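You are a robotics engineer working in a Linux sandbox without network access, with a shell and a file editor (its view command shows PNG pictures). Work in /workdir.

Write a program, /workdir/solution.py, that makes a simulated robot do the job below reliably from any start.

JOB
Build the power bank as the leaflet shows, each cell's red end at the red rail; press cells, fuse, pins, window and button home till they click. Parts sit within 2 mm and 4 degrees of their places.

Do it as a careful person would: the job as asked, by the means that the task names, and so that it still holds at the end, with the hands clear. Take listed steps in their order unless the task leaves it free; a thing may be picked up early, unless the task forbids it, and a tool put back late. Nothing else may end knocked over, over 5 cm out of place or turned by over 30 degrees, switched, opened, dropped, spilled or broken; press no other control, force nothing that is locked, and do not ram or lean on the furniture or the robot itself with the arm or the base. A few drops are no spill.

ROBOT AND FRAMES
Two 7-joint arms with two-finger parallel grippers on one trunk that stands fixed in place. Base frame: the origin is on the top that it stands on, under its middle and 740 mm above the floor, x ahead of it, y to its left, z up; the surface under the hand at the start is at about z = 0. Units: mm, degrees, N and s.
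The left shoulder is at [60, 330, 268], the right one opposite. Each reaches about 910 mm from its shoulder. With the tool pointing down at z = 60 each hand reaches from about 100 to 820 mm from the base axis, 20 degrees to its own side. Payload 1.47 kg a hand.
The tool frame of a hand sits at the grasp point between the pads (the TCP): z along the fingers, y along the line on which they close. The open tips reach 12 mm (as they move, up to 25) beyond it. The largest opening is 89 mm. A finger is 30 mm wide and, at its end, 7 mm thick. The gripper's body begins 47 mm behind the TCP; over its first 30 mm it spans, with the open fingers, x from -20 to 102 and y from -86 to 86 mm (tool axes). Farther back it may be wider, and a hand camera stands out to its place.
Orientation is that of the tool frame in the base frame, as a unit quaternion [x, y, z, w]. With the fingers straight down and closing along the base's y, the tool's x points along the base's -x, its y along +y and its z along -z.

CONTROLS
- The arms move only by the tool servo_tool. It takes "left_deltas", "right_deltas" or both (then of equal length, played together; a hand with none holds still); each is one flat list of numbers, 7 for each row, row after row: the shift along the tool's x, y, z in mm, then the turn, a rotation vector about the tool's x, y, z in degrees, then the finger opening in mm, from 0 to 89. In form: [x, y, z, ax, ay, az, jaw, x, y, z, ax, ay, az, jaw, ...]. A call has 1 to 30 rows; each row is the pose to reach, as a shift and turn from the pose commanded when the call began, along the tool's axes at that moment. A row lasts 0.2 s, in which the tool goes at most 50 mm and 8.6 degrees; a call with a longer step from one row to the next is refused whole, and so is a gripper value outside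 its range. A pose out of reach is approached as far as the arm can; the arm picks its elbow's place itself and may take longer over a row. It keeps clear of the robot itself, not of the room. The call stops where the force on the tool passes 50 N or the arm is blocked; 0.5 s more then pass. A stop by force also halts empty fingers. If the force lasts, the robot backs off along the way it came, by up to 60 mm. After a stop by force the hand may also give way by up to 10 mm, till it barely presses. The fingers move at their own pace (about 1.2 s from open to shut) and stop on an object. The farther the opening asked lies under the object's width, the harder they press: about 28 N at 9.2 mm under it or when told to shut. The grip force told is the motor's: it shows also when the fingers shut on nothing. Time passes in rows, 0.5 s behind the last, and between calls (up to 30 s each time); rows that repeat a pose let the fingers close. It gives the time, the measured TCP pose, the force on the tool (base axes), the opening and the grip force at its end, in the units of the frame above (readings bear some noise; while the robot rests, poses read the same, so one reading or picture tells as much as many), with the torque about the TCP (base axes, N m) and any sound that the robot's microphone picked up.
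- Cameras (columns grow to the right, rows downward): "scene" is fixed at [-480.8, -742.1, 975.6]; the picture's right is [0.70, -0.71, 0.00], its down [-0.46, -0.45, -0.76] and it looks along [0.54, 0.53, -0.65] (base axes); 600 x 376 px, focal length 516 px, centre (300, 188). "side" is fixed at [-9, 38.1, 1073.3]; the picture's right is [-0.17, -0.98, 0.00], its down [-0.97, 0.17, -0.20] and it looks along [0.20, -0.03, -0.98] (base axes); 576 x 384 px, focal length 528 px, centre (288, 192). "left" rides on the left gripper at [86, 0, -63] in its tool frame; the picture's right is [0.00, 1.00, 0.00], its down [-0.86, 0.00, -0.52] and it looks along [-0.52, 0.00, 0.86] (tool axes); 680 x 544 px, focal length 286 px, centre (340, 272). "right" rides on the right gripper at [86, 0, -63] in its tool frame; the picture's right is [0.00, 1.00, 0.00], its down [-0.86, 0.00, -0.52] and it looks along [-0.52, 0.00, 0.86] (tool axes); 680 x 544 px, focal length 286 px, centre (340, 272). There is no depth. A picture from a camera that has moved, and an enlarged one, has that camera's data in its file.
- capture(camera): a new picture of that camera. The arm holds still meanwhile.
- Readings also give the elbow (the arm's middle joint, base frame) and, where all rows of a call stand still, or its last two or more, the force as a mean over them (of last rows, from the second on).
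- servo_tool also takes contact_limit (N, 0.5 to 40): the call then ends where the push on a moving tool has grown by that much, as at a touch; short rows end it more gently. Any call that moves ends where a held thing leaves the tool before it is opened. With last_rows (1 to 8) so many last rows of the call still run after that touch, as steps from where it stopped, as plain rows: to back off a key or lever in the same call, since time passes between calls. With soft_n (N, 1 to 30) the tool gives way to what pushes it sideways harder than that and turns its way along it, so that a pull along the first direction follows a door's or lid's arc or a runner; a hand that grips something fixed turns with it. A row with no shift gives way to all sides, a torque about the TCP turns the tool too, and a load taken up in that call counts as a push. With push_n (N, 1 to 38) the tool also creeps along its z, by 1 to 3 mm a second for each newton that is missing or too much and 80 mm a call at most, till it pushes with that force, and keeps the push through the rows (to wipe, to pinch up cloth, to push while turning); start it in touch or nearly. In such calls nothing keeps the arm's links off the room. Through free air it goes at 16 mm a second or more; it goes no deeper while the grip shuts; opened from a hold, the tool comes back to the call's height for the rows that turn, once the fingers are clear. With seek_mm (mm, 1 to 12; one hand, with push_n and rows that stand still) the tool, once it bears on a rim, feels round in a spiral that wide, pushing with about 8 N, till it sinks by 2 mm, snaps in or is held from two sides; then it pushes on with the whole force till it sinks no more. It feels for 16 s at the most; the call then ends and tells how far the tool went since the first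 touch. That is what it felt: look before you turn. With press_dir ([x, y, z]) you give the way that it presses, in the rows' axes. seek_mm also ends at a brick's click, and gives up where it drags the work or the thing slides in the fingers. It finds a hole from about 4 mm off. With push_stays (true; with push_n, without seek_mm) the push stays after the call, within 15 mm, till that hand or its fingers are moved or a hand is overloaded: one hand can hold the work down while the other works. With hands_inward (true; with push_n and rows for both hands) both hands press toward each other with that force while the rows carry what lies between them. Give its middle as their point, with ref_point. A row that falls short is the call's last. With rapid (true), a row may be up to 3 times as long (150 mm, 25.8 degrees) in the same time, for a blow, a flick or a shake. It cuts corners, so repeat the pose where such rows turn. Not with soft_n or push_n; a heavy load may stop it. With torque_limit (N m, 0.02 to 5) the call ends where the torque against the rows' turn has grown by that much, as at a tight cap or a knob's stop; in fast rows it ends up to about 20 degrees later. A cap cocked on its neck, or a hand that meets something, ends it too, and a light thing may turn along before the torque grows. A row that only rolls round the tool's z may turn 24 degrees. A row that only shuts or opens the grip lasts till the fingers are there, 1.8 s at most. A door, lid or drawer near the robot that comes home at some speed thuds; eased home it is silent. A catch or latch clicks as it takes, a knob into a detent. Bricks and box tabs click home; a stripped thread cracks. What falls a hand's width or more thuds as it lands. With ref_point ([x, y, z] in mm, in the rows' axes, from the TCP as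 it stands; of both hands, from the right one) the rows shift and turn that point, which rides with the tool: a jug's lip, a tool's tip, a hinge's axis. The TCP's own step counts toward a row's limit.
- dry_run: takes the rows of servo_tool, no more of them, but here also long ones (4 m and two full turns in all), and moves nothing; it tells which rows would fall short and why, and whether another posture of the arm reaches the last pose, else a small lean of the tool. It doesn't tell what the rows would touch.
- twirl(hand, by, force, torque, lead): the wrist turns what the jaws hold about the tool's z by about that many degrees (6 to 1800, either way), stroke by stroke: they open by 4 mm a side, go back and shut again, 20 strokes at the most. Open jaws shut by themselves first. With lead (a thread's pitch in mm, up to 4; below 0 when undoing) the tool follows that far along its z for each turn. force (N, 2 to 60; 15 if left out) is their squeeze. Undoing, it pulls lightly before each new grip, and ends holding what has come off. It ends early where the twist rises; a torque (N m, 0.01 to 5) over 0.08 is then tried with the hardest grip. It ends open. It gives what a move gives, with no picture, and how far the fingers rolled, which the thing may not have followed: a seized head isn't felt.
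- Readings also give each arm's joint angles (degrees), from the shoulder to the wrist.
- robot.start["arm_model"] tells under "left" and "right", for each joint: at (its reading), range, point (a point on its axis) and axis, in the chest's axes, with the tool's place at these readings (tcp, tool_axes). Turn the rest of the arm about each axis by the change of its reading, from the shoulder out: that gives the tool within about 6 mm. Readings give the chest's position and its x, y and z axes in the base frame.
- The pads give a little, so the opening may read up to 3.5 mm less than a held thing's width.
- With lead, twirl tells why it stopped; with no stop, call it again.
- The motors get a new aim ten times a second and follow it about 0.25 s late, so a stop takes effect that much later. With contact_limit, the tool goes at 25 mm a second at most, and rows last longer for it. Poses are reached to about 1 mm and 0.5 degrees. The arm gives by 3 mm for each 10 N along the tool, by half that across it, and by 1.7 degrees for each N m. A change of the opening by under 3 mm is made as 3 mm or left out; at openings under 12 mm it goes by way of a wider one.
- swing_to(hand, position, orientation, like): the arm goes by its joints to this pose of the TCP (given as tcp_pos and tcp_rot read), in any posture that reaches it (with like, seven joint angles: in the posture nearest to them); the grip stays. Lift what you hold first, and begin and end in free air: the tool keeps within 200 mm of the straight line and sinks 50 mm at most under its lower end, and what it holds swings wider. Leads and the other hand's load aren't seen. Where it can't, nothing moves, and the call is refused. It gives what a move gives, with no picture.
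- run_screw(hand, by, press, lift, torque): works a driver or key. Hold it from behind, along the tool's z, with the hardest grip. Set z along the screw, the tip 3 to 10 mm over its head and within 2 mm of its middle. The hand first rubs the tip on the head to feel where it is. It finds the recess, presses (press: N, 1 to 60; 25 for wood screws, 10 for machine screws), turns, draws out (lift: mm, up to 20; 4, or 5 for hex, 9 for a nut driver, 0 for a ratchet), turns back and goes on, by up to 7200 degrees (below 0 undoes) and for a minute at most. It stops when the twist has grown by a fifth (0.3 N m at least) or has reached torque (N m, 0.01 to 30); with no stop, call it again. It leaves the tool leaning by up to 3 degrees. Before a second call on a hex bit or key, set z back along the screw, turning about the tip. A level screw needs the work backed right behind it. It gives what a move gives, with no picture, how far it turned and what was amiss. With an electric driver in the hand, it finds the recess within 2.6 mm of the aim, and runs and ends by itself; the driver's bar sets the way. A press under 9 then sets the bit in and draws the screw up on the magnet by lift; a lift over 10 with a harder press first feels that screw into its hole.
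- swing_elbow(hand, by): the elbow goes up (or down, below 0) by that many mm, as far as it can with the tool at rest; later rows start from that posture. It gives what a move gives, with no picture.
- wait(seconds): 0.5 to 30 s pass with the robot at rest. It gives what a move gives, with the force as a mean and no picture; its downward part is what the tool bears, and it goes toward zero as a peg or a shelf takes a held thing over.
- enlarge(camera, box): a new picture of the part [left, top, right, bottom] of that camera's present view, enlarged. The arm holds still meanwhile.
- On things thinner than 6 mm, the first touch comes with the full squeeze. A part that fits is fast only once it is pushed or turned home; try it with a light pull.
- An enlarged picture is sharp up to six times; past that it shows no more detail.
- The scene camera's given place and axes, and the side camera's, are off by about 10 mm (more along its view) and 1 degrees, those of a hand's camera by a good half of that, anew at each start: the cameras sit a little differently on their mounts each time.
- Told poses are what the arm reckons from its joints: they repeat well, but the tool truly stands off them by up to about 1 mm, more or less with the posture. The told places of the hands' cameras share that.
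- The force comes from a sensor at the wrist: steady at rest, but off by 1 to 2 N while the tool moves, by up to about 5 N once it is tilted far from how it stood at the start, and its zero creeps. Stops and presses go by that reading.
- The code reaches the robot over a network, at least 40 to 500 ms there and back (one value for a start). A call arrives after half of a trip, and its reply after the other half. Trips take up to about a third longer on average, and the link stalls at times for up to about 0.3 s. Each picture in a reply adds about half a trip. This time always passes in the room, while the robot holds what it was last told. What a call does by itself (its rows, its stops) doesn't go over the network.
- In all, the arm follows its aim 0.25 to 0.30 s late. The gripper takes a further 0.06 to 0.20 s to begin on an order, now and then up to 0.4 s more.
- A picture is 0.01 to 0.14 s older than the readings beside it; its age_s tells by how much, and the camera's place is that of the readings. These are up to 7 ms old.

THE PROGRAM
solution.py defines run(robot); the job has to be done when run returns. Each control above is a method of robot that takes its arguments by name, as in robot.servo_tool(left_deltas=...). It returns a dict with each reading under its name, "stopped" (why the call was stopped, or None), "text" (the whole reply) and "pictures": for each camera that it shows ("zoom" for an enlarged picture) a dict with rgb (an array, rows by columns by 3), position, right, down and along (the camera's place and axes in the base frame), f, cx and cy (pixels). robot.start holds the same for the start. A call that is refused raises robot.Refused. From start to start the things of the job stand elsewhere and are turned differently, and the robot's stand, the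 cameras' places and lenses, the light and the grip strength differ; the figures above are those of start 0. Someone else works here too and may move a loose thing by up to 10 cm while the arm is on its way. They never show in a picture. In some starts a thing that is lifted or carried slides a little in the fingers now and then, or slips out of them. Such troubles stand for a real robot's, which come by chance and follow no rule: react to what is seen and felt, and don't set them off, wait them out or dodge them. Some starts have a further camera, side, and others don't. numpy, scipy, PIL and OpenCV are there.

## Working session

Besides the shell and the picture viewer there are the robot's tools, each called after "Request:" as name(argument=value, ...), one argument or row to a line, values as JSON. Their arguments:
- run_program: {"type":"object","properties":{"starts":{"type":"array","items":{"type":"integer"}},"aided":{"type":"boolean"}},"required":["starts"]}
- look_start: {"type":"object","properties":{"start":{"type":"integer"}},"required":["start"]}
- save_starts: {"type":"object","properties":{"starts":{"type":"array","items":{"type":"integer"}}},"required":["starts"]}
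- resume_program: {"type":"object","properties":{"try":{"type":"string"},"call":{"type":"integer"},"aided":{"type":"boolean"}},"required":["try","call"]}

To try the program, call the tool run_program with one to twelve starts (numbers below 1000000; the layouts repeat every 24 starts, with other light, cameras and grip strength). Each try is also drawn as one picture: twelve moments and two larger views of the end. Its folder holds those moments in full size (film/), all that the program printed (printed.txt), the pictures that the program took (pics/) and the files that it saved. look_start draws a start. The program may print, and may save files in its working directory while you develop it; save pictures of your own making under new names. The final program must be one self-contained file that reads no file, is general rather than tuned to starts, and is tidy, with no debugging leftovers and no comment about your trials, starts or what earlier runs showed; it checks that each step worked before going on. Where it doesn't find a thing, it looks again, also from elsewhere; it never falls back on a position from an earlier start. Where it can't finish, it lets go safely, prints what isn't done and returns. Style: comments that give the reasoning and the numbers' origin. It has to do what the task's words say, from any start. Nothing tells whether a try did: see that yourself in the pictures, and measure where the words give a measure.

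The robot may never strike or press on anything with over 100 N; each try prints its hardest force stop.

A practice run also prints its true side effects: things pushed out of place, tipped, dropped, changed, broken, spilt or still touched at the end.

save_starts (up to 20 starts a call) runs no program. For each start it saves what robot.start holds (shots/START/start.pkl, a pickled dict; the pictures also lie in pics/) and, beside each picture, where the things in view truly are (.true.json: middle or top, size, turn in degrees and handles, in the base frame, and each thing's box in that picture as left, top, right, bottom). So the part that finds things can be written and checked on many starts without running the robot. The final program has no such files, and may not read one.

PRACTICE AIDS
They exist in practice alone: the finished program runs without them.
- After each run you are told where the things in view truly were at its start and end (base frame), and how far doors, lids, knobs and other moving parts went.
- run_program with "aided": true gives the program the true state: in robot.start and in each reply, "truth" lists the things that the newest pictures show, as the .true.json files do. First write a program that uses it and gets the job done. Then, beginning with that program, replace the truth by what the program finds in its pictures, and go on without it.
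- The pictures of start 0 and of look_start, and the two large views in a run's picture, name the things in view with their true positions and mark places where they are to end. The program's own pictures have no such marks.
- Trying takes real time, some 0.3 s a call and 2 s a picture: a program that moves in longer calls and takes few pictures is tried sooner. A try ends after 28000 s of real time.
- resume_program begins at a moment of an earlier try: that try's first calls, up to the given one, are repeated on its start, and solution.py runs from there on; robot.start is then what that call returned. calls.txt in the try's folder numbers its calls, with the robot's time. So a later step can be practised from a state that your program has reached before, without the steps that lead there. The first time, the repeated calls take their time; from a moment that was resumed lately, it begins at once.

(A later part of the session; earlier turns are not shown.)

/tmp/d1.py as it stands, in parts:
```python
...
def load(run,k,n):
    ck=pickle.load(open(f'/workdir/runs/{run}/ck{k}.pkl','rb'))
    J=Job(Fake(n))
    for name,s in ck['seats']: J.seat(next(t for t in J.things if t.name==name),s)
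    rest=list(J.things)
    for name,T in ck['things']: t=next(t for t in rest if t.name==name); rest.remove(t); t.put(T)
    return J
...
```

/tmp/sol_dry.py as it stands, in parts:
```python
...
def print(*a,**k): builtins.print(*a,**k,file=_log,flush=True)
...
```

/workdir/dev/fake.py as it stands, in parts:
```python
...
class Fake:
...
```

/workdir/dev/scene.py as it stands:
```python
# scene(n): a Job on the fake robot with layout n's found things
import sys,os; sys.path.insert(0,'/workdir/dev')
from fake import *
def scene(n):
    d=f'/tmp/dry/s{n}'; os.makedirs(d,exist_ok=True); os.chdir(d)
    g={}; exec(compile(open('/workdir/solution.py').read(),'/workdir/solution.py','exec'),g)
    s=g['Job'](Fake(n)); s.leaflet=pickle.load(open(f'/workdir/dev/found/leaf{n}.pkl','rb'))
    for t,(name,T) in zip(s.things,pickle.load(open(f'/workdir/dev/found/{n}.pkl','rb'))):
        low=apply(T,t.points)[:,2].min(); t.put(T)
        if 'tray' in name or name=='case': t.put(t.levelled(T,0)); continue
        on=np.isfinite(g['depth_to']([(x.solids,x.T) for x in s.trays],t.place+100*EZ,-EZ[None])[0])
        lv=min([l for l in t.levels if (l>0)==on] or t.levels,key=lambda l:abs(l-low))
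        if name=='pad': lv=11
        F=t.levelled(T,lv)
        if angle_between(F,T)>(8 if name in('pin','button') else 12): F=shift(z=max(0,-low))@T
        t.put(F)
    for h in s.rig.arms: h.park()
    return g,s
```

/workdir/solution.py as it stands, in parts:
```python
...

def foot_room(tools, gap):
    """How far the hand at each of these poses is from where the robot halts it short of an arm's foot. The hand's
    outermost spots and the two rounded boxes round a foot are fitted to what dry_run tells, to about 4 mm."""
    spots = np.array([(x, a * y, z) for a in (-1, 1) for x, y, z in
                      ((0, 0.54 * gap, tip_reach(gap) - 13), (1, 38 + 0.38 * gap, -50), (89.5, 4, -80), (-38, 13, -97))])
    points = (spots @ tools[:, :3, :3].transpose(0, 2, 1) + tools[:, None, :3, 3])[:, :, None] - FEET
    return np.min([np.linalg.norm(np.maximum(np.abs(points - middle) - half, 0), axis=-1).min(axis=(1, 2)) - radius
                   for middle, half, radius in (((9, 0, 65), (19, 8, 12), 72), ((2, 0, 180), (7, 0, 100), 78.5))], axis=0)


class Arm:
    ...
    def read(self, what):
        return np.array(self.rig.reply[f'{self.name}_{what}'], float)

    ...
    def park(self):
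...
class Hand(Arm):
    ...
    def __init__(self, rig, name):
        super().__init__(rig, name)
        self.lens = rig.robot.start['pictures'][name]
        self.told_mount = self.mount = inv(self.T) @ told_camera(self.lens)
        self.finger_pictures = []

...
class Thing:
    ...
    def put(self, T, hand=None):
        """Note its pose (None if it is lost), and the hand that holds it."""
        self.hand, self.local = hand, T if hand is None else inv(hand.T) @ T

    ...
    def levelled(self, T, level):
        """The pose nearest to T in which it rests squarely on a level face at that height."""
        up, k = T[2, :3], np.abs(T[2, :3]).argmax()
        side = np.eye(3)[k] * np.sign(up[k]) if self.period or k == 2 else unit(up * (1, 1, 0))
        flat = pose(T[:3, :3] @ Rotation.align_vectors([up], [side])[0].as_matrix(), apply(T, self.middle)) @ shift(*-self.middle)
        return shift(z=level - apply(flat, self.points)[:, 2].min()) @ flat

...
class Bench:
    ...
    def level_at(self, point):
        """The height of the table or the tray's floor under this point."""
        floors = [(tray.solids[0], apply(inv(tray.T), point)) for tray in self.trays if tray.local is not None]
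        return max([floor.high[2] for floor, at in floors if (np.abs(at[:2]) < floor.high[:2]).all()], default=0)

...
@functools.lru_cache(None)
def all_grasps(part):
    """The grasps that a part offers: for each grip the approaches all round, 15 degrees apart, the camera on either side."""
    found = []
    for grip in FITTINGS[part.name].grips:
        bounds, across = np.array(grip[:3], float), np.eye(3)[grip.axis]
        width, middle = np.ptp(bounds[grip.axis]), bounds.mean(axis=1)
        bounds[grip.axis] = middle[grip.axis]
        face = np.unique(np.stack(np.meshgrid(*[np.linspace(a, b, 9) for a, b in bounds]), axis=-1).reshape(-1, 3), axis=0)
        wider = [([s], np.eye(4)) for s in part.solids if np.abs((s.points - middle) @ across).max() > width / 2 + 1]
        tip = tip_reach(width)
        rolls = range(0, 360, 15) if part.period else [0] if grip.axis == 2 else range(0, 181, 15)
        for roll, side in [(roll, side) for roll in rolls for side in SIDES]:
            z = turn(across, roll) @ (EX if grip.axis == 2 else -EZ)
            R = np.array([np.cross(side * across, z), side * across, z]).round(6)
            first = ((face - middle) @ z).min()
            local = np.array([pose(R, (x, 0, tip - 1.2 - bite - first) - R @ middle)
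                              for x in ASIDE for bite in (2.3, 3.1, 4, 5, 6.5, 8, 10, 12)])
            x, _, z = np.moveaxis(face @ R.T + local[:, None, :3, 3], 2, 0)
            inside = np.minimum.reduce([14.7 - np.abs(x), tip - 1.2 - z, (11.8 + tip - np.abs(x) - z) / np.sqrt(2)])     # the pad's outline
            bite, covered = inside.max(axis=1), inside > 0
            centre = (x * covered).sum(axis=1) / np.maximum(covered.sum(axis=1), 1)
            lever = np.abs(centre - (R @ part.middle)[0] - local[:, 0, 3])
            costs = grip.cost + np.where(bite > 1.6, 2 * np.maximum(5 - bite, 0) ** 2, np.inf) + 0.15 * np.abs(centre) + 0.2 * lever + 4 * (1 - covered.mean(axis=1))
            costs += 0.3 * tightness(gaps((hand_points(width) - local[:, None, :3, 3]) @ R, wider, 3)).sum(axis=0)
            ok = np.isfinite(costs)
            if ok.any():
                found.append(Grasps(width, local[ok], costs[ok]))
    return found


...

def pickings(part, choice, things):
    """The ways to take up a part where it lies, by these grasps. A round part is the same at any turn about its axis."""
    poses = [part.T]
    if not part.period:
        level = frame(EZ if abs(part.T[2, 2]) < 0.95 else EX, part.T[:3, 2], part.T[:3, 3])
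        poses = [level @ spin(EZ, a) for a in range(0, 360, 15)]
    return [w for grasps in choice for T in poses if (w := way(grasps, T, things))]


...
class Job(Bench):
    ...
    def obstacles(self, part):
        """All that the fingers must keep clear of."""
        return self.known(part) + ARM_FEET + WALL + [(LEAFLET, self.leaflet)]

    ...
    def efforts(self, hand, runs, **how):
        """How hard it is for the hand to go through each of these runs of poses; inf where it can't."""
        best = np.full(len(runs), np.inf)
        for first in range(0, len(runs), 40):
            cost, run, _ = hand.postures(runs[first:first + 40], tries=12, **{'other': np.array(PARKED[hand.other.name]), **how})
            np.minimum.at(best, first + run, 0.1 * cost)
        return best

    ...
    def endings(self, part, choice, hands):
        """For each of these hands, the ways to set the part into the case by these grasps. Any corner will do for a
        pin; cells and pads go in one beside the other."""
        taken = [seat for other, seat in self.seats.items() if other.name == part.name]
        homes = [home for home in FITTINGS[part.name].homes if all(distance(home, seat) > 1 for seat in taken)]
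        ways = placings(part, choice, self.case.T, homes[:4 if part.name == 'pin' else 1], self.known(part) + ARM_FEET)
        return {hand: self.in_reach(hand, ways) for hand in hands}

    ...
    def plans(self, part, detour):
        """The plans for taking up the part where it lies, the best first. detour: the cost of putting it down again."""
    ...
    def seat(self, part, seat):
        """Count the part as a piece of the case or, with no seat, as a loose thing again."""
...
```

```bash
cd /workdir; f=runs/036_start54/log.txt; for n in 158 185 199 405 628 717; do echo "-- $n"; sed -n "$((n-7)),$((n+3))p" $f | grep -v "^settle\|^plan\|^approach\|not " | cut -c1-175; done; echo; f=runs/036_start51/log.txt; sed -n "805,822p" $f | grep -v "^settle\|^plan\|^approach\|not " | cut -c1-175;  f=runs/036_start56/log.txt; sed -n "250,296p" $f | grep -v "^settle\|^plan\|not " | cut -c1-175
```

```text
-- 158
grasp right 18.8 [-10.95   0.    23.26] [-1.  0.  0.]
hover fuse 0.95 [ 0.65 -0.74  0.02  0.08 -0.03  0.13] lean 0.0 p045
closed #236 417.9 right [316.8, 11.3, 25.0] F [0.3, 0.2, 0.6] gap 18.9 27.8 ['head pan, tilt: [-0.8, 64.9]']
proceed hand_over 31.2
   !! 239 servo_tool [] stopped in row 1 (right hand): the held thing left the tool; the commanded pose is now the measured one
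FAILED the fuse has slipped out
found fuse 0.77 [377.52  51.7    1.78]
-- 185
SWING REFUSED left [113.3, 33.3, -72.2, 117.0, 36.0, 73.0, -7.2] [120.0, 67.5, -97.3, 94.2, 26.9, 86.5, 2.4] [44.5, -34.4, -69.7, 120.2, -24.6, 79.6, -128.2] 89.0 24.8
grasp right 18.8 [-10.95   0.    23.26] [-1.  0.  0.]
hover fuse 0.96 [-0.23 -1.   -0.18  0.    0.15  0.25] lean 0.0 p057
closed #310 555.2 right [296.3, -0.2, 25.0] F [0.5, -0.1, 0.0] gap 18.9 27.8 ['head pan, tilt: [-0.8, 64.9]']
proceed hand_over 30.4
   !! 314 swing_to ['heard: thud'] stopped (right hand): the held thing left the tool; the commanded pose is now the measured one
FAILED the right arm was stopped: stopped (right hand): the held thing left the tool; the commanded pose is now the measured one
found fuse 0.84 [320.69  27.03   7.76]
-- 199
inspect fuse 0.93 [320.69  27.03   7.76] [320.66  26.98   9.25] tilt 180.0
grasp left 5.2 [ 0.    0.   19.38] [0. 0. 1.]
hover fuse 0.95 [ 0.2  -0.05 -0.04  0.06 -0.    0.01] lean 0.0 p064
closed #360 636.6 left [320.5, 27.4, 30.5] F [0.1, 0.3, 0.1] gap 5.1 26.5 ['head pan, tilt: [-0.8, 64.9]']
   !! 361 servo_tool [] stopped in row 3 (left hand): the held thing left the tool; the commanded pose is now the measured one
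proceed hand_over 37.9
FAILED the fuse has slipped out
   dry left ok
-- 405
inspect cell 0.92 [312.42 203.78  14.03] [312.71 203.15  14.2 ] tilt 90.0
grasp left 65.0 [ 0.  0. 23.] [0. 1. 0.]
hover cell 0.96 [-0.28 -0.25  0.16 -0.01 -0.02 -0.02] lean 15.0 p110
closed #659 1142.2 left [312.9, 196.6, 37.7] F [-1.1, 0.8, 3.4] gap 65.3 27.3 ['head pan, tilt: [-0.8, 64.9]']
   !! 661 servo_tool [] stopped in row 3 (left hand): the held thing left the tool; the commanded pose is now the measured one
proceed install 10.2
FAILED the cell has slipped out
found cell 0.67 [314.11 203.82  15.33]
-- 628
grasp right 5.0 [-18.95   0.    19.37] [-1. -0. -0.]
hover pin 0.94 [ 0.04 -1.07 -0.35 -0.    0.    0.02] lean 0.0 p170
closed #1026 1833.3 right [309.9, -90.5, 24.9] F [0.8, 1.2, 0.8] gap 4.8 26.8 ['head pan, tilt: [-0.8, 64.9]']
proceed hand_over 19.7
   !! 1030 servo_tool ['heard: thud'] stopped in row 7 (right hand): the held thing left the tool; the commanded pose is now the measured one
FAILED the right arm was stopped on its way: stopped in row 7 (right hand): the held thing left the tool; the commanded pose is now the measured one
found pin 0.92 [333.89  74.22  12.05]
-- 717
inspect pin 1.0 [309.26   0.4    6.68] [308.47   2.77   6.83] tilt 90.0
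grasp right 5.0 [-18.95   0.    19.37] [-1. -0. -0.]
hover pin 0.93 [ 0.23 -1.04  0.08 -0.02  0.03  0.04] lean 0.0 p202
closed #1251 2265.4 right [325.1, 12.0, 25.1] F [0.0, 1.5, 1.3] gap 4.8 25.7 ['head pan, tilt: [-0.8, 64.9]']
   !! 1253 servo_tool [] stopped in row 3 (right hand): the held thing left the tool; the commanded pose is now the measured one
proceed hand_over 20.0
FAILED the pin has slipped out
found pin 0.93 [274.26 -35.98   5.3 ]

inspect button 0.9 [217.96 119.73  11.28] [217.05 119.7   10.67] tilt 0.0
grasp left 14.8 [11.47  0.   26.98] [-0.26 -0.   -0.97]
hover button 0.83 [ 0.41  0.08  0.07  0.01 -0.01 -0.  ] lean 15.0 p198
closed #1216 1828.6 left [214.6, 121.5, 38.3] F [0.7, 0.5, -0.5] gap 14.8 27.8 ['head pan, tilt: [-5.4, 66.0]']
proceed install 4.5
FAILED the button has slipped out
   !! 1221 servo_tool [] stopped in row 1 (left hand): the held thing left the tool; the commanded pose is now the measured one
FAILED the left arm was stopped on its way: stopped in row 1 (left hand): the held thing left the tool; the commanded pose is now the measured one
FAILED no button is to be seen
FAILED no button is to be seen
grasp left 65.0 [ 0.  0. 23.] [0. 1. 0.]
hover cell 0.8 [-0.34 -0.18 -0.04  0.   -0.02  0.3 ] lean 0.0 p087
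approach [-0.14  0.64  0.74] #471 867.0 left [312.4, 130.8, 45.4] F [-1.4, -0.5, 0.9] gap 70.7 0.0 
approach [-0.14 -0.06  0.34] #472 868.6 left [313.1, 130.8, 36.8] F [-1.4, -0.4, 1.1] gap 70.7 0.0 
closed #473 870.6 left [313.3, 130.6, 37.3] F [-1.6, -0.3, 1.3] gap 65.3 27.2 
proceed install 11.2
truth set_cell cell off [-0.57 -0.67 -0.16] tilt 0 90 yaw 87.0 160 g [ 0. -0.  1.]
hold cell 0.72 [-0.04  0.52  0.  ] or 0.77 [-0.82  1.43 22.55] gap 65.3 p088
case  0.65 [-0.16  0.35 -1.09  0.  ] p088
approach [ -0.05  -0.12 -10.55] #479 881.2 left [207.6, -126.5, 66.1] F [-0.8, 0.3, 1.5] gap 65.3 27.0 ["stopped in row 6 (left hand): the force on the tool changed by as much
FAILED the cell met something over the case
proceed install 12.0
truth set_cell cell off [ 0.34 -0.35  0.82] tilt 2 90 yaw 87.0 -1 g [0. 0. 1.]
hold cell 0.73 [0.51 0.69 0.04] or 0.79 [ -0.17   1.6  -17.19] gap 65.3 p093
case  0.61 [ 0.11 -0.52  0.75  0.01] p093
approach [-0.33 -0.74 -9.71] #517 936.8 left [208.4, -126.3, 66.7] F [-1.5, -0.1, 1.3] gap 65.3 28.0 ["stopped in row 6 (left hand): the force on the tool changed by as much a
FAILED the cell met something over the case
proceed install 12.4
   !! 545 swing_to ['heard: thud'] stopped (left hand): the held thing left the tool; the commanded pose is now the measured one
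SWING OFF left [126.  50. -92. 114.  32.  78.   1.] [-25.4  34.7 -22.8  27.3  13.8  22.3  76.7]
FAILED the left arm was stopped: stopped (left hand): the held thing left the tool; the commanded pose is now the measured one
found cell 0.57 [308.06 356.12   8.65]
inspect cell 0.83 [308.06 356.12   8.65] [307.84 356.1    9.26] tilt 90.0
grasp left 65.0 [ 0.  0. 23.] [ 0. -1.  0.]
hover cell 0.78 [ 0.12 -0.15  0.02 -0.01  0.01  0.04] lean 15.0 p104
approach [ 0.39 -0.37 -0.32] #587 1050.6 left [314.8, 350.5, 40.4] F [-1.1, 0.1, 1.3] gap 70.7 0.1 
approach [ 0.13 -0.34 -0.14] #588 1052.3 left [312.8, 352.2, 31.6] F [-1.5, 0.2, 1.4] gap 70.7 0.0 
closed #589 1054.2 left [312.9, 352.2, 31.7] F [-1.4, 0.3, 1.6] gap 65.3 26.7 
proceed install 11.3
truth set_cell cell off [ 0.18 -0.03  1.66] tilt 14 90 yaw 87.0 179 g [0. 0. 1.]
hold cell 0.77 [0.58 1.04 0.08] or 0.81 [  0.03   1.65 -17.87] gap 65.3 p105
case  0.69 [ 0.24 -0.67  0.43 -0.04] p105
approach [-0.31 -0.14 -9.92] #597 1068.8 left [207.8, -128.6, 67.6] F [-1.4, 0.0, 1.9] gap 65.3 27.2 ["stopped in row 6 (left hand): the force on the tool changed by as much a
FAILED the cell met something over the case
proceed install 10.4
truth set_cell cell off [ 0.29 -0.45  0.81] tilt 13 90 yaw 87.0 -68 g [ 0. -0.  1.]
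hold cell 0.78 [0.24 0.92 0.07] or 0.82 [-0.43  1.56 -9.92] gap 65.3 p110
case  0.69 [ 0.94 -0.33 -0.19  0.05] p110
approach [  0.68   0.2  -10.04] #632 1127.3 left [209.0, -128.2, 68.4] F [-1.2, 0.4, 1.4] gap 65.3 27.3 ["stopped in row 6 (left hand): the force on the tool changed by as muc
FAILED the cell met something over the case
   !! 636 swing_to [] stopped (left hand): the held thing left the tool; the commanded pose is now the measured one
SWING OFF left [ 117.   22. -116.  136.   12.   63.  125.] [-2.2 -3.3  8.6 -3.9  0.7  1.9  5.7]
FAILED the left arm was stopped: stopped (left hand): the held thing left the tool; the commanded pose is now the measured one
```

```bash
cd /workdir; f=runs/036_start48/log.txt; n=$(grep -n "SLID" $f | head -1| cut -d: -f1); sed -n "$((n-16)),$((n+28))p" $f | grep -v "^settle\|^plan\|not \|push\|ease" | cut -c1-150; for s in 48 51 54 56; do grep "^truth" runs/036_start$s/log.txt | python3 -c "
import sys,re
for l in sys.stdin:
    f=re.findall(r'\[([^\]]*)\]',l)
    if f:
        v=[float(x) for x in f[0].split()]
        if max(map(abs,v))>2.2: print($s,l.strip()[6:110])
"; done
```

```text
approach [ 0.4  -0.19 -0.23] #274 450.3 left [343.4, -12.1, 24.8] F [-1.2, 0.3, 2.0] gap 24.4 0.0 
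closed #275 451.8 left [343.5, -12.1, 25.0] F [0.2, 0.5, 0.7] gap 18.9 28.1 
proceed hand_over 29.1
   dry left ok
truth give_fuse fuse off [1.09 0.31 0.  ] tilt 48 48 yaw 0.0 0 g [0.7 0.3 0.7]
hold fuse 0.87 [0.3  0.4  1.06] or 0.87 [ 2.37 -1.5   3.04] gap 18.9 p050
meet 0.48 [ 2.2   1.69 -2.04 -1.17 -0.79 -0.78]
meet 0.48 [ 2.1   1.87 -2.25 -1.06 -0.44 -0.59]
meet part 0.75 [ 0.03 -0.    0.11  0.36  0.2  -0.33]
approach [ 0.4  -1.22  0.4 ] #291 475.8 right [312.8, -19.2, 127.9] F [0.1, -0.9, 0.8] gap 12.6 0.0 
closed #292 477.3 right [312.6, -19.4, 127.5] F [-0.2, -2.3, 0.7] gap 5.2 26.0 
given #294 479.9 right [312.6, -19.0, 127.8] F [-0.2, -0.3, 0.6] gap 5.2 26.4 
proceed install 7.4
   dry left ok
truth set_fuse fuse off [-3.25 -0.74 -1.47] tilt 1 0 yaw 43.0 43 g [-0.  0.  1.]
hold fuse 0.12 [0.11 0.11 0.  ] or 0.72 [-7.53  3.23 -1.24] gap 5.2 p053
SLID the fuse has slid in the fingers
proceed install 0.6
truth set_fuse fuse off [ 5.05  0.39 -4.69] tilt 0 0 yaw 43.0 43 g [-0. -0.  1.]
hold fuse 0.69 [-0.25 -0.29  0.19] or 0.76 [ 5.49 -6.09 -1.17] gap 5.2 p054
case  0.68 [-0.2   0.35 -0.46 -0.1 ] p054
approach [-0.44 -0.46 -0.55] #307 498.9 right [255.8, -19.2, 58.6] F [0.1, 0.3, 0.2] gap 5.2 27.0 
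truth set_fuse fuse off [ 5.44  0.37 -4.6 ] tilt 0 0 yaw 43.0 43 g [-0. -0.  1.]
hold fuse 0.71 [0.05 0.06 0.05] or 0.78 [ 9.57 -4.   29.03] gap 5.2 p055
case near 0.6 [-0.85 -0.59  0.33  0.  ] p055
approach [ 0.54 -0.25 -1.92] #310 502.1 right [255.8, -19.3, 46.9] F [0.0, 0.4, 0.7] gap 5.2 26.3 ["stopped in row 4 (right hand): the force on the to
set fuse nudge (0, 0) drop 0.0 over [0.69 0.13 0.87]
let go #316 508.4 right [253.4, -22.1, 47.9] F [0.0, 0.5, 0.4] gap 11.8 0.0 
case  0.73 [ 1.16  0.3  -0.19 -0.16] p056
home fuse 0.55 [-0.2   0.63  4.19 -1.74 -0.12 -1.04] p056
home fuse 0.34 [-0.31  0.68  0.19  0.45 -0.25  0.15] p058
inspect fuse 0.8 [247.72 -26.89  14.58] [247.09 -27.31  17.3 ] tilt 20.0
grasp left 5.2 [-4.43  0.   33.4 ] [-0.26 -0.   -0.97]
hover fuse 0.93 [ 0.14 -0.15  0.01  0.01  0.04 -0.01] lean 7.0 p065
approach [-0.17  0.16  0.54] #375 584.1 left [246.3, -23.7, 56.5] F [-0.3, 0.3, -0.2] gap 12.6 0.1 
approach [0.18 0.06 0.72] #376 585.4 left [247.6, -23.5, 47.4] F [-0.3, 0.0, -0.1] gap 12.6 0.1 
48 set_fuse fuse off [-3.25 -0.74 -1.47] tilt 1 0 yaw 43.0 43 g [-0.  0.  1.]
48 set_fuse fuse off [ 5.05  0.39 -4.69] tilt 0 0 yaw 43.0 43 g [-0. -0.  1.]
48 set_fuse fuse off [ 5.44  0.37 -4.6 ] tilt 0 0 yaw 43.0 43 g [-0. -0.  1.]
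48 set_pin pin off [16.48 56.74 57.45] tilt 2 0 yaw -137.0 43 g [ 0.3 -0.   1. ]
48 set_pin pin off [16.42 54.91 58.35] tilt 2 0 yaw -137.0 43 g [ 0.3 -0.   1. ]
51 put_pin pin off [ -98.5  -172.27  -13.36] tilt 2 90 yaw -70.0 -32 g [-0.7  0.   0.7]
51 give_pin pin off [ 34.62 -72.49 265.81] tilt 2 48 yaw -70.0 71 g [0.7 0.3 0.7]
51 set_pin pin off [-192.56   -0.06   60.16] tilt 2 0 yaw -70.0 74 g [-0. -0.  1.]
51 set_pin pin off [-192.87   -0.2    17.59] tilt 2 0 yaw -70.0 74 g [-0. -0.  1.]
54 set_cell cell off [-0.25 -0.47  3.67] tilt 1 90 yaw 91.0 72 g [0. 0. 1.]
54 set_pin pin off [-150.54  -20.96  107.55] tilt 90 0 yaw 20.0 -89 g [0.3 0.  1. ]
54 set_pin pin off [-161.68  -20.8    68.12] tilt 90 0 yaw 20.0 -89 g [0.3 0.  1. ]
```

View /workdir/runs/036_start51/film.png

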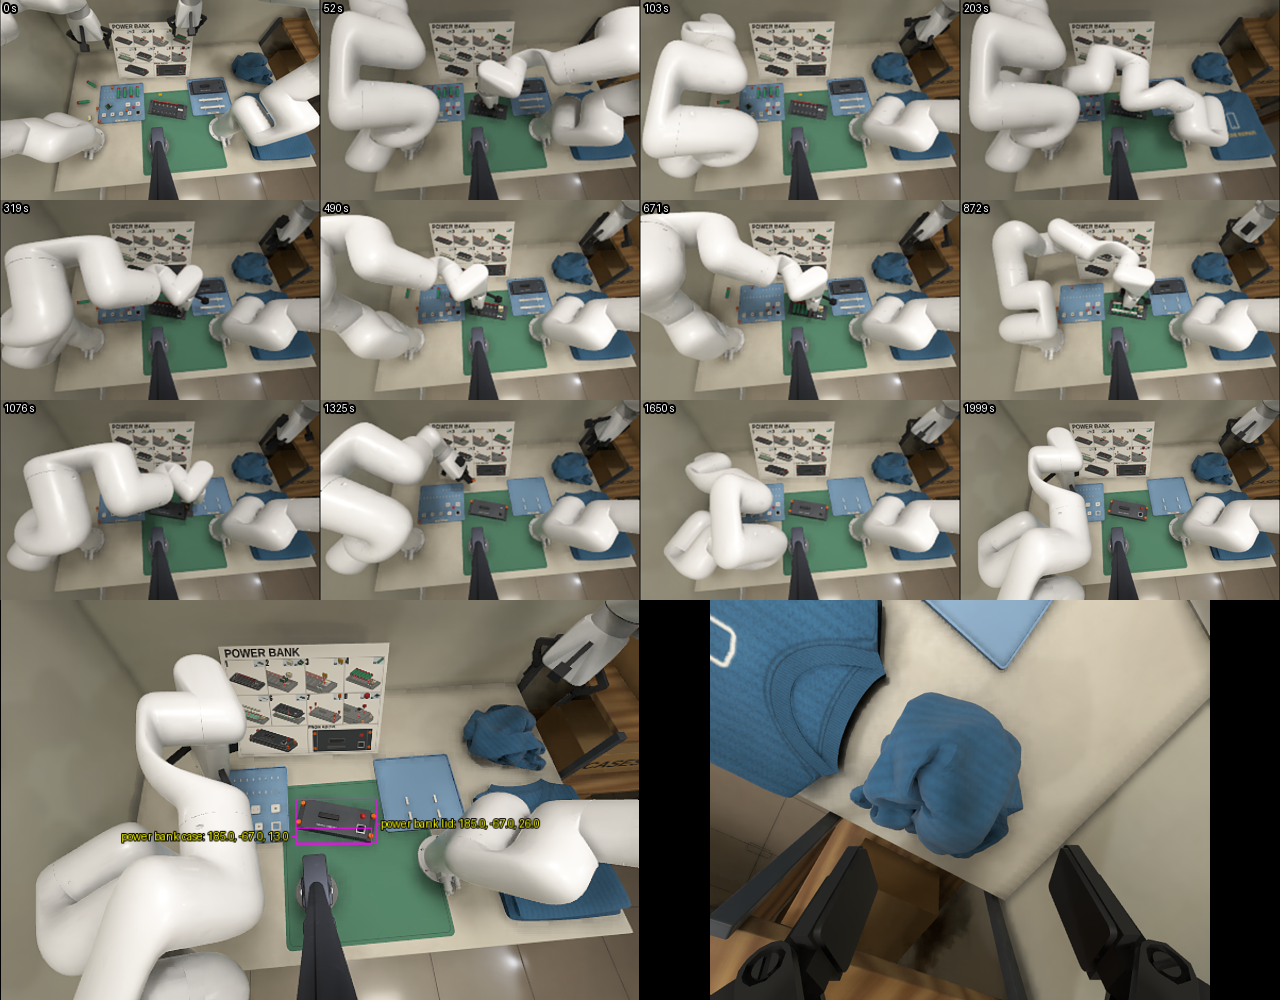

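```bash
cd /workdir; for s in 48 54 51 56; do echo "## $s"; grep "^drag \|^dragged\|^inspect pin\|^inspect fuse" runs/036_start$s/log.txt | python3 -c "
import sys,re
last=None; d=None
for l in sys.stdin:
    f=[[round(float(x),1) for x in m.split()] for m in re.findall(r'\[([^\],\']*)\]',l)]
    if l.startswith('drag '): d=l.split()[2:5]+f
    elif l.startswith('dragged'): d+= ['F',re.findall(r'F (\[[^\]]*\])',l)[0],'stop'*('stopped' in l)]
    elif d: print(*d,'->',f[1]); d=None
" | tr -d ',' | cut -c1-210; done; grep -n -A3 "set_cell cell off \[-0.25 -0.47" runs/036_start54/log.txt | cut -c1-150;  grep -n -B8 "set_cell cell off \[-0.25 -0.47" runs/036_start54/log.txt | cut -c1-150
```

```text
## 48
right top 55 [139.7 374.2 6.7] [60.0 0.0 0.0] [-0.5 0.2 -0.8] [0.8 0.5 -0.3] F [-0.4 0.2 0.5]  -> [135.5 198.0 6.6]
right push 33 [135.5 198.0 6.6] [-31.5 -54.6 0.0] [-0.5 -0.2 -0.8] [0.8 -0.5 -0.3] F [-0.1 -0.2 0.3]  -> [372.0 374.1 6.7]
right top 50 [138.6 375.1 6.8] [60.0 0.0 0.0] [-0.5 0.2 -0.8] [0.8 0.5 -0.3] F [-0.2 -0.4 0.3]  -> [135.4 195.6 6.8]
left push 28 [135.4 195.6 6.8] [-31.5 -54.6 0.0] [-0.1 0.5 -0.8] [0.8 -0.5 -0.3] F [0.0 0.6 -0.3]  -> [140.9 374.6 6.8]
right top 49 [140.9 374.6 6.8] [60.0 0.0 0.0] [-0.5 0.2 -0.8] [0.8 0.5 -0.3] F [-0.2 -0.2 0.7]  -> [134.5 191.1 6.8]
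right top 59 [141.3 374.5 6.8] [60.0 0.0 0.0] [-0.5 0.2 -0.8] [0.8 0.5 -0.3] F [-0.3 -0.7 0.6]  -> [141.3 374.6 6.8]
right top 57 [141.3 374.6 6.8] [60.0 0.0 0.0] [-0.5 0.2 -0.8] [0.8 0.5 -0.3] F [-0.2 -0.7 0.5]  -> [141.0 374.8 6.8]
right top 71 [141.0 374.8 6.8] [60.0 0.0 0.0] [-0.5 0.2 -0.8] [0.8 0.5 -0.3] F [-0.3 -0.3 0.5]  -> [141.5 374.7 6.8]
right top 56 [141.5 374.7 6.8] [60.0 0.0 0.0] [-0.5 0.2 -0.8] [0.8 0.5 -0.3] F [0.0 -0.3 0.7]  -> [141.4 374.8 6.7]
right top 87 [141.4 374.8 6.7] [60.0 0.0 0.0] [-0.5 0.2 -0.8] [0.8 0.5 -0.3] F [0.2 0.0 -0.1]  -> [141.4 375.1 6.8]
left top 86 [141.4 375.1 6.8] [52.0 30.0 0.0] [-0.5 0.2 -0.8] [0.8 0.5 -0.3] F [-0.1 -0.3 -0.3]  -> [141.8 375.3 6.8]
right top 107 [141.8 375.3 6.8] [60.0 0.0 0.0] [-0.5 0.2 -0.8] [0.8 0.5 -0.3] F [0.3 0.4 0.1]  -> [141.6 375.4 6.8]
right top 68 [141.6 375.4 6.8] [60.0 0.0 0.0] [-0.5 0.2 -0.8] [0.8 0.5 -0.3] F [0.0 0.2 -0.4]  -> [141.8 375.3 6.8]
right top 64 [141.8 375.3 6.8] [60.0 0.0 0.0] [-0.5 0.2 -0.8] [0.8 0.5 -0.3] F [0.2 -0.1 0.0]  -> [142.1 375.1 6.8]
left top 95 [142.1 375.1 6.8] [52.0 30.0 0.0] [-0.5 0.2 -0.8] [0.8 0.5 -0.3] F [0.0 -0.4 -0.2]  -> [142.1 376.9 6.8]
left push 134 [142.1 376.9 6.8] [19.5 -33.8 0.0] [-0.7 0.0 -0.7] [-0.7 0.0 0.7] F [0.1 -0.5 -0.2]  -> [152.9 347.3 6.7]
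right top 159 [152.9 347.3 6.7] [20.8 -12.0 0.0] [-0.3 0.2 -0.9] [0.8 -0.5 -0.3] F [-0.1 0.2 0.4]  -> [157.6 343.5 6.7]
right top 90 [157.6 343.5 6.7] [31.2 18.0 0.0] [-0.3 0.2 -0.9] [0.8 -0.5 -0.3] F [0.1 0.2 0.4]  -> [159.1 345.4 6.8]
right top 127 [159.1 345.4 6.8] [36.0 0.0 0.0] [-0.3 0.2 -0.9] [0.8 -0.5 -0.3] F [-0.1 0.5 0.5]  -> [159.1 345.3 6.7]
left top 97 [159.1 345.3 6.7] [30.0 52.0 0.0] [-0.5 0.2 -0.8] [0.8 0.5 -0.3] F [-0.2 -0.8 -0.4]  -> [159.5 344.9 7.0]
## 54
right top 46 [141.3 380.1 6.9] [31.2 -18.0 0.0] [-0.5 0.2 -0.8] [0.8 0.5 -0.3] F [0.9 0.7 1.3]  -> [202.9 204.5 10.9]
right push 118 [160.2 231.3 11.0] [7.5 13.0 0.0] [-0.5 -0.2 -0.8] [0.8 -0.5 -0.3] F [0.1 1.0 2.0]  -> [146.5 375.7 6.6]
left top 66 [146.5 375.7 6.6] [31.2 -18.0 0.0] [-0.5 0.2 -0.8] [0.8 0.5 -0.3] F [0.0 0.3 -0.2]  -> [165.1 240.9 10.9]
right top 57 [146.5 376.0 6.8] [31.2 -18.0 0.0] [-0.5 0.2 -0.8] [0.8 0.5 -0.3] F [0.2 0.8 1.7]  -> [148.7 374.6 6.9]
right top 84 [148.7 374.6 6.9] [31.2 -18.0 0.0] [-0.5 0.2 -0.8] [0.8 0.5 -0.3] F [-0.1 0.7 1.9]  -> [149.7 373.1 6.8]
left top 58 [149.7 373.1 6.8] [48.0 0.0 0.0] [-0.5 0.2 -0.8] [0.8 0.5 -0.3] F [-0.4 0.4 0.4]  -> [150.6 372.1 7.1]
left top 68 [150.6 372.1 7.1] [48.0 0.0 0.0] [-0.5 0.2 -0.8] [0.8 0.5 -0.3] F [-0.4 0.8 0.4]  -> [150.9 371.8 7.0]
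left top 77 [150.9 371.8 7.0] [48.0 0.0 0.0] [-0.5 0.2 -0.8] [0.8 0.5 -0.3] F [-0.5 0.7 0.8]  -> [151.5 372.1 6.9]
left top 48 [151.5 372.1 6.9] [20.8 -12.0 0.0] [-0.5 0.2 -0.8] [0.8 0.5 -0.3] F [-0.4 0.5 0.4]  -> [151.2 372.1 7.0]
left top 92 [151.2 372.1 7.0] [20.8 -12.0 0.0] [-0.5 0.2 -0.8] [0.8 0.5 -0.3] F [-0.5 0.6 0.6]  -> [151.4 372.0 6.8]
left top 74 [151.4 372.0 6.8] [48.0 0.0 0.0] [-0.5 0.2 -0.8] [0.8 0.5 -0.3] F [-0.4 0.4 0.6]  -> [150.8 372.3 6.9]
right top 127 [150.8 372.3 6.9] [20.8 -12.0 0.0] [-0.5 0.2 -0.8] [0.8 0.5 -0.3] F [1.0 0.9 2.3]  -> [154.9 369.8 6.9]
right top 79 [154.9 369.8 6.9] [48.0 0.0 0.0] [-0.5 0.2 -0.8] [0.8 0.5 -0.3] F [1.3 1.0 2.3]  -> [155.6 368.7 8.4]
## 51
right top 141 [148.7 297.4 11.9] [0.0 -60.0 0.0] [-0.2 0.3 -0.9] [0.5 -0.8 -0.3] F [0.3 0.2 -0.7]  -> [148.1 295.7 10.9]
right top 144 [148.1 295.7 10.9] [0.0 -60.0 0.0] [-0.2 0.3 -0.9] [0.5 -0.8 -0.3] F [0.1 0.0 -1.0]  -> [148.7 292.9 11.9]
right top 147 [148.7 292.9 11.9] [12.0 -20.8 0.0] [-0.4 0.3 -0.8] [0.0 0.9 0.3] F [-0.2 -0.1 -0.9]  -> [150.6 286.0 12.2]
## 56
left top 113 [213.4 103.7 6.7] [12.0 20.8 0.0] [0.2 0.3 -0.9] [0.5 0.8 0.3] F [-0.8 -1.1 0.9]  -> [216.8 109.5 6.6]
right top 139 [216.8 109.5 6.6] [-10.4 6.0 0.0] [0.0 0.0 -1.0] [0.5 0.9 0.0] F [1.0 -1.1 3.2]  -> [206.3 115.5 6.7]
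454:truth set_cell cell off [-0.25 -0.47  3.67] tilt 1 90 yaw 91.0 72 g [0. 0. 1.]
455-hold cell 0.75 [0.76 1.88 0.08] or 0.8 [-0.38  3.17 28.35] gap 64.6 p126
456-case  0.77 [0.26 0.2  0.52 0.09] p126
457-approach [-0.37  0.11  0.7 ] #760 1319.4 left [214.6, -26.1, 57.8] F [0.0, 0.3, -0.4] gap 65.3 25.6 ['head pan, tilt: [-0.8, 64.9]']
446-inspect cell 0.94 [313.15  96.11  14.3 ] [312.17  95.29  13.83] tilt 90.0
447-plan [(15.4, 'left', 65.0, 10), (17.0, 'left', 65.0, 10), (17.4, 'left', 65.0, 10), (19.2, 'right', 65.0, 10), (19.3, 'right', 65.0, 10)] picks 89
448-grasp left 65.0 [ 0.  0. 23.] [0. 1. 0.]
449-hover cell 0.96 [ 0.02 -0.24  0.24 -0.01  0.01 -0.03] lean 0.0 p125
450-approach [-0.15  0.1  -0.33] #752 1302.0 left [312.3, 94.9, 46.4] F [0.1, 0.3, 0.2] gap 70.7 0.0 ['head pan, tilt: [-0.8, 64.9]']
451-approach [-0.15  0.   -0.03] #753 1303.6 left [312.2, 94.9, 37.1] F [0.3, 0.4, 0.0] gap 70.7 0.1 ['head pan, tilt: [-0.8, 64.9]']
452-closed #754 1305.6 left [312.2, 94.9, 37.3] F [0.0, 0.2, 0.4] gap 65.3 27.4 ['head pan, tilt: [-0.8, 64.9]']
453-proceed install 9.8
454:truth set_cell cell off [-0.25 -0.47  3.67] tilt 1 90 yaw 91.0 72 g [0. 0. 1.]
```

```bash
cd /workdir/dev; cat >> scene.py <<'E'
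def resumed(path,n):
    ck=pickle.load(open(path,'rb')); d=f'/tmp/dry/s{n}'; os.makedirs(d,exist_ok=True); os.chdir(d)
    g={}; exec(compile(open('/workdir/solution.py').read(),'/workdir/solution.py','exec'),g)
    s=g['Job'](Fake(n)); s.leaflet,s.leaflet_score=ck['leaflet']
    for h in s.rig.arms: h.mount,h.told_mount=ck['hands'][h.name]['mount'],ck['hands'][h.name]['told_mount']
    for name,x in ck['seats']: s.seat(next(t for t in s.things if t.name==name),x)
    rest=list(s.things)
    for name,T in ck['things']: t=next(t for t in rest if t.name==name); rest.remove(t); t.put(T)
    for h in s.rig.arms: h.park()
    return g,s
E
cat > /tmp/t2.py <<'E'
import sys,time; sys.path.insert(0,'/workdir/dev')
from scene import *
for run,k,n,at in (('036_start48',13,0,(136,198,0)),('036_start48',13,0,(140,375,0)),('036_start54',13,6,(142,379,0)),('036_start54',13,6,(160,230,0)),('036_start51',15,3,(150,297,0))):
    g,s=resumed(f'/workdir/runs/{run}/ck{k}.pkl',n); p=min((t for t in s.things if t.name=='pin' and t.local is not None),key=lambda t:np.linalg.norm(t.place-at))
    p.put(p.levelled(p.T,s.level_at(p.place)))
    print(run,p.place,p.T[:3,2].round(2))
    picks=g['pickings'](p,g['all_grasps'](p),s.obstacles(p)); print('picks',len(picks))
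    for w in sorted(picks,key=lambda w:w.costs.min())[:int(sys.argv[1])]:
        T=w.tools[w.costs.argmin()]; run=g['run_to'](T)
        print(' ',round(w.costs.min()),round(w.grasps.width,1),T[:3,3],T[:3,2].round(2),T[:3,0].round(2),g['foot_room'](np.array(run),g['opening'](w.grasps.width)),[s.efforts(h,[run],jaw=g['opening'](w.grasps.width)).round()[0].item() for h in s.rig.arms])
    s.homeward=s.endings(p,g['all_grasps'](p),s.rig.arms); print('  plans',[(round(x.cost),x.hand.name,round(x.width,1)) for x in s.plans(p,50)[:5]])
E
export OMP_NUM_THREADS=1 OPENBLAS_NUM_THREADS=1; timeout 500 python3 /tmp/t2.py 5
```

```text
036_start48 [135.15 195.75   6.82] [-0.13 -0.99 -0.  ]
picks 4
  39 25.0 [127.81 196.72  30.18] [-0.26  0.03 -0.97] [-0.96  0.13  0.26] [44.83 24.92] [inf, 5.0]
  39 25.0 [127.81 196.72  30.18] [-0.26  0.03 -0.97] [ 0.96 -0.13 -0.26] [51.36 26.27] [inf, 6.0]
  40 25.0 [122.07 197.48  28.47] [-0.  0. -1.] [-0.99  0.13  0.  ] [23.12 12.84] [inf, 11.0]
  40 25.0 [122.07 197.48  28.47] [-0.  0. -1.] [ 0.99 -0.13 -0.  ] [24.48 14.01] [inf, 12.0]
  plans [(94, 'right', np.float64(25.0)), (95, 'right', np.float64(25.0)), (101, 'right', np.float64(25.0)), (102, 'right', np.float64(25.0))]
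036_start48 [138.04 375.63   6.83] [0.49 0.87 0.  ]
picks 0
  plans []
036_start54 [142.85 379.75   6.82] [-0.61 -0.8   0.  ]
picks 0
  plans []
036_start54 [158.88 230.4   10.83] [-0.67 -0.74 -0.  ]
picks 0
  plans []
036_start51 [149.2  297.56  10.81] [0.96 0.27 0.  ]
picks 0
  plans []
```

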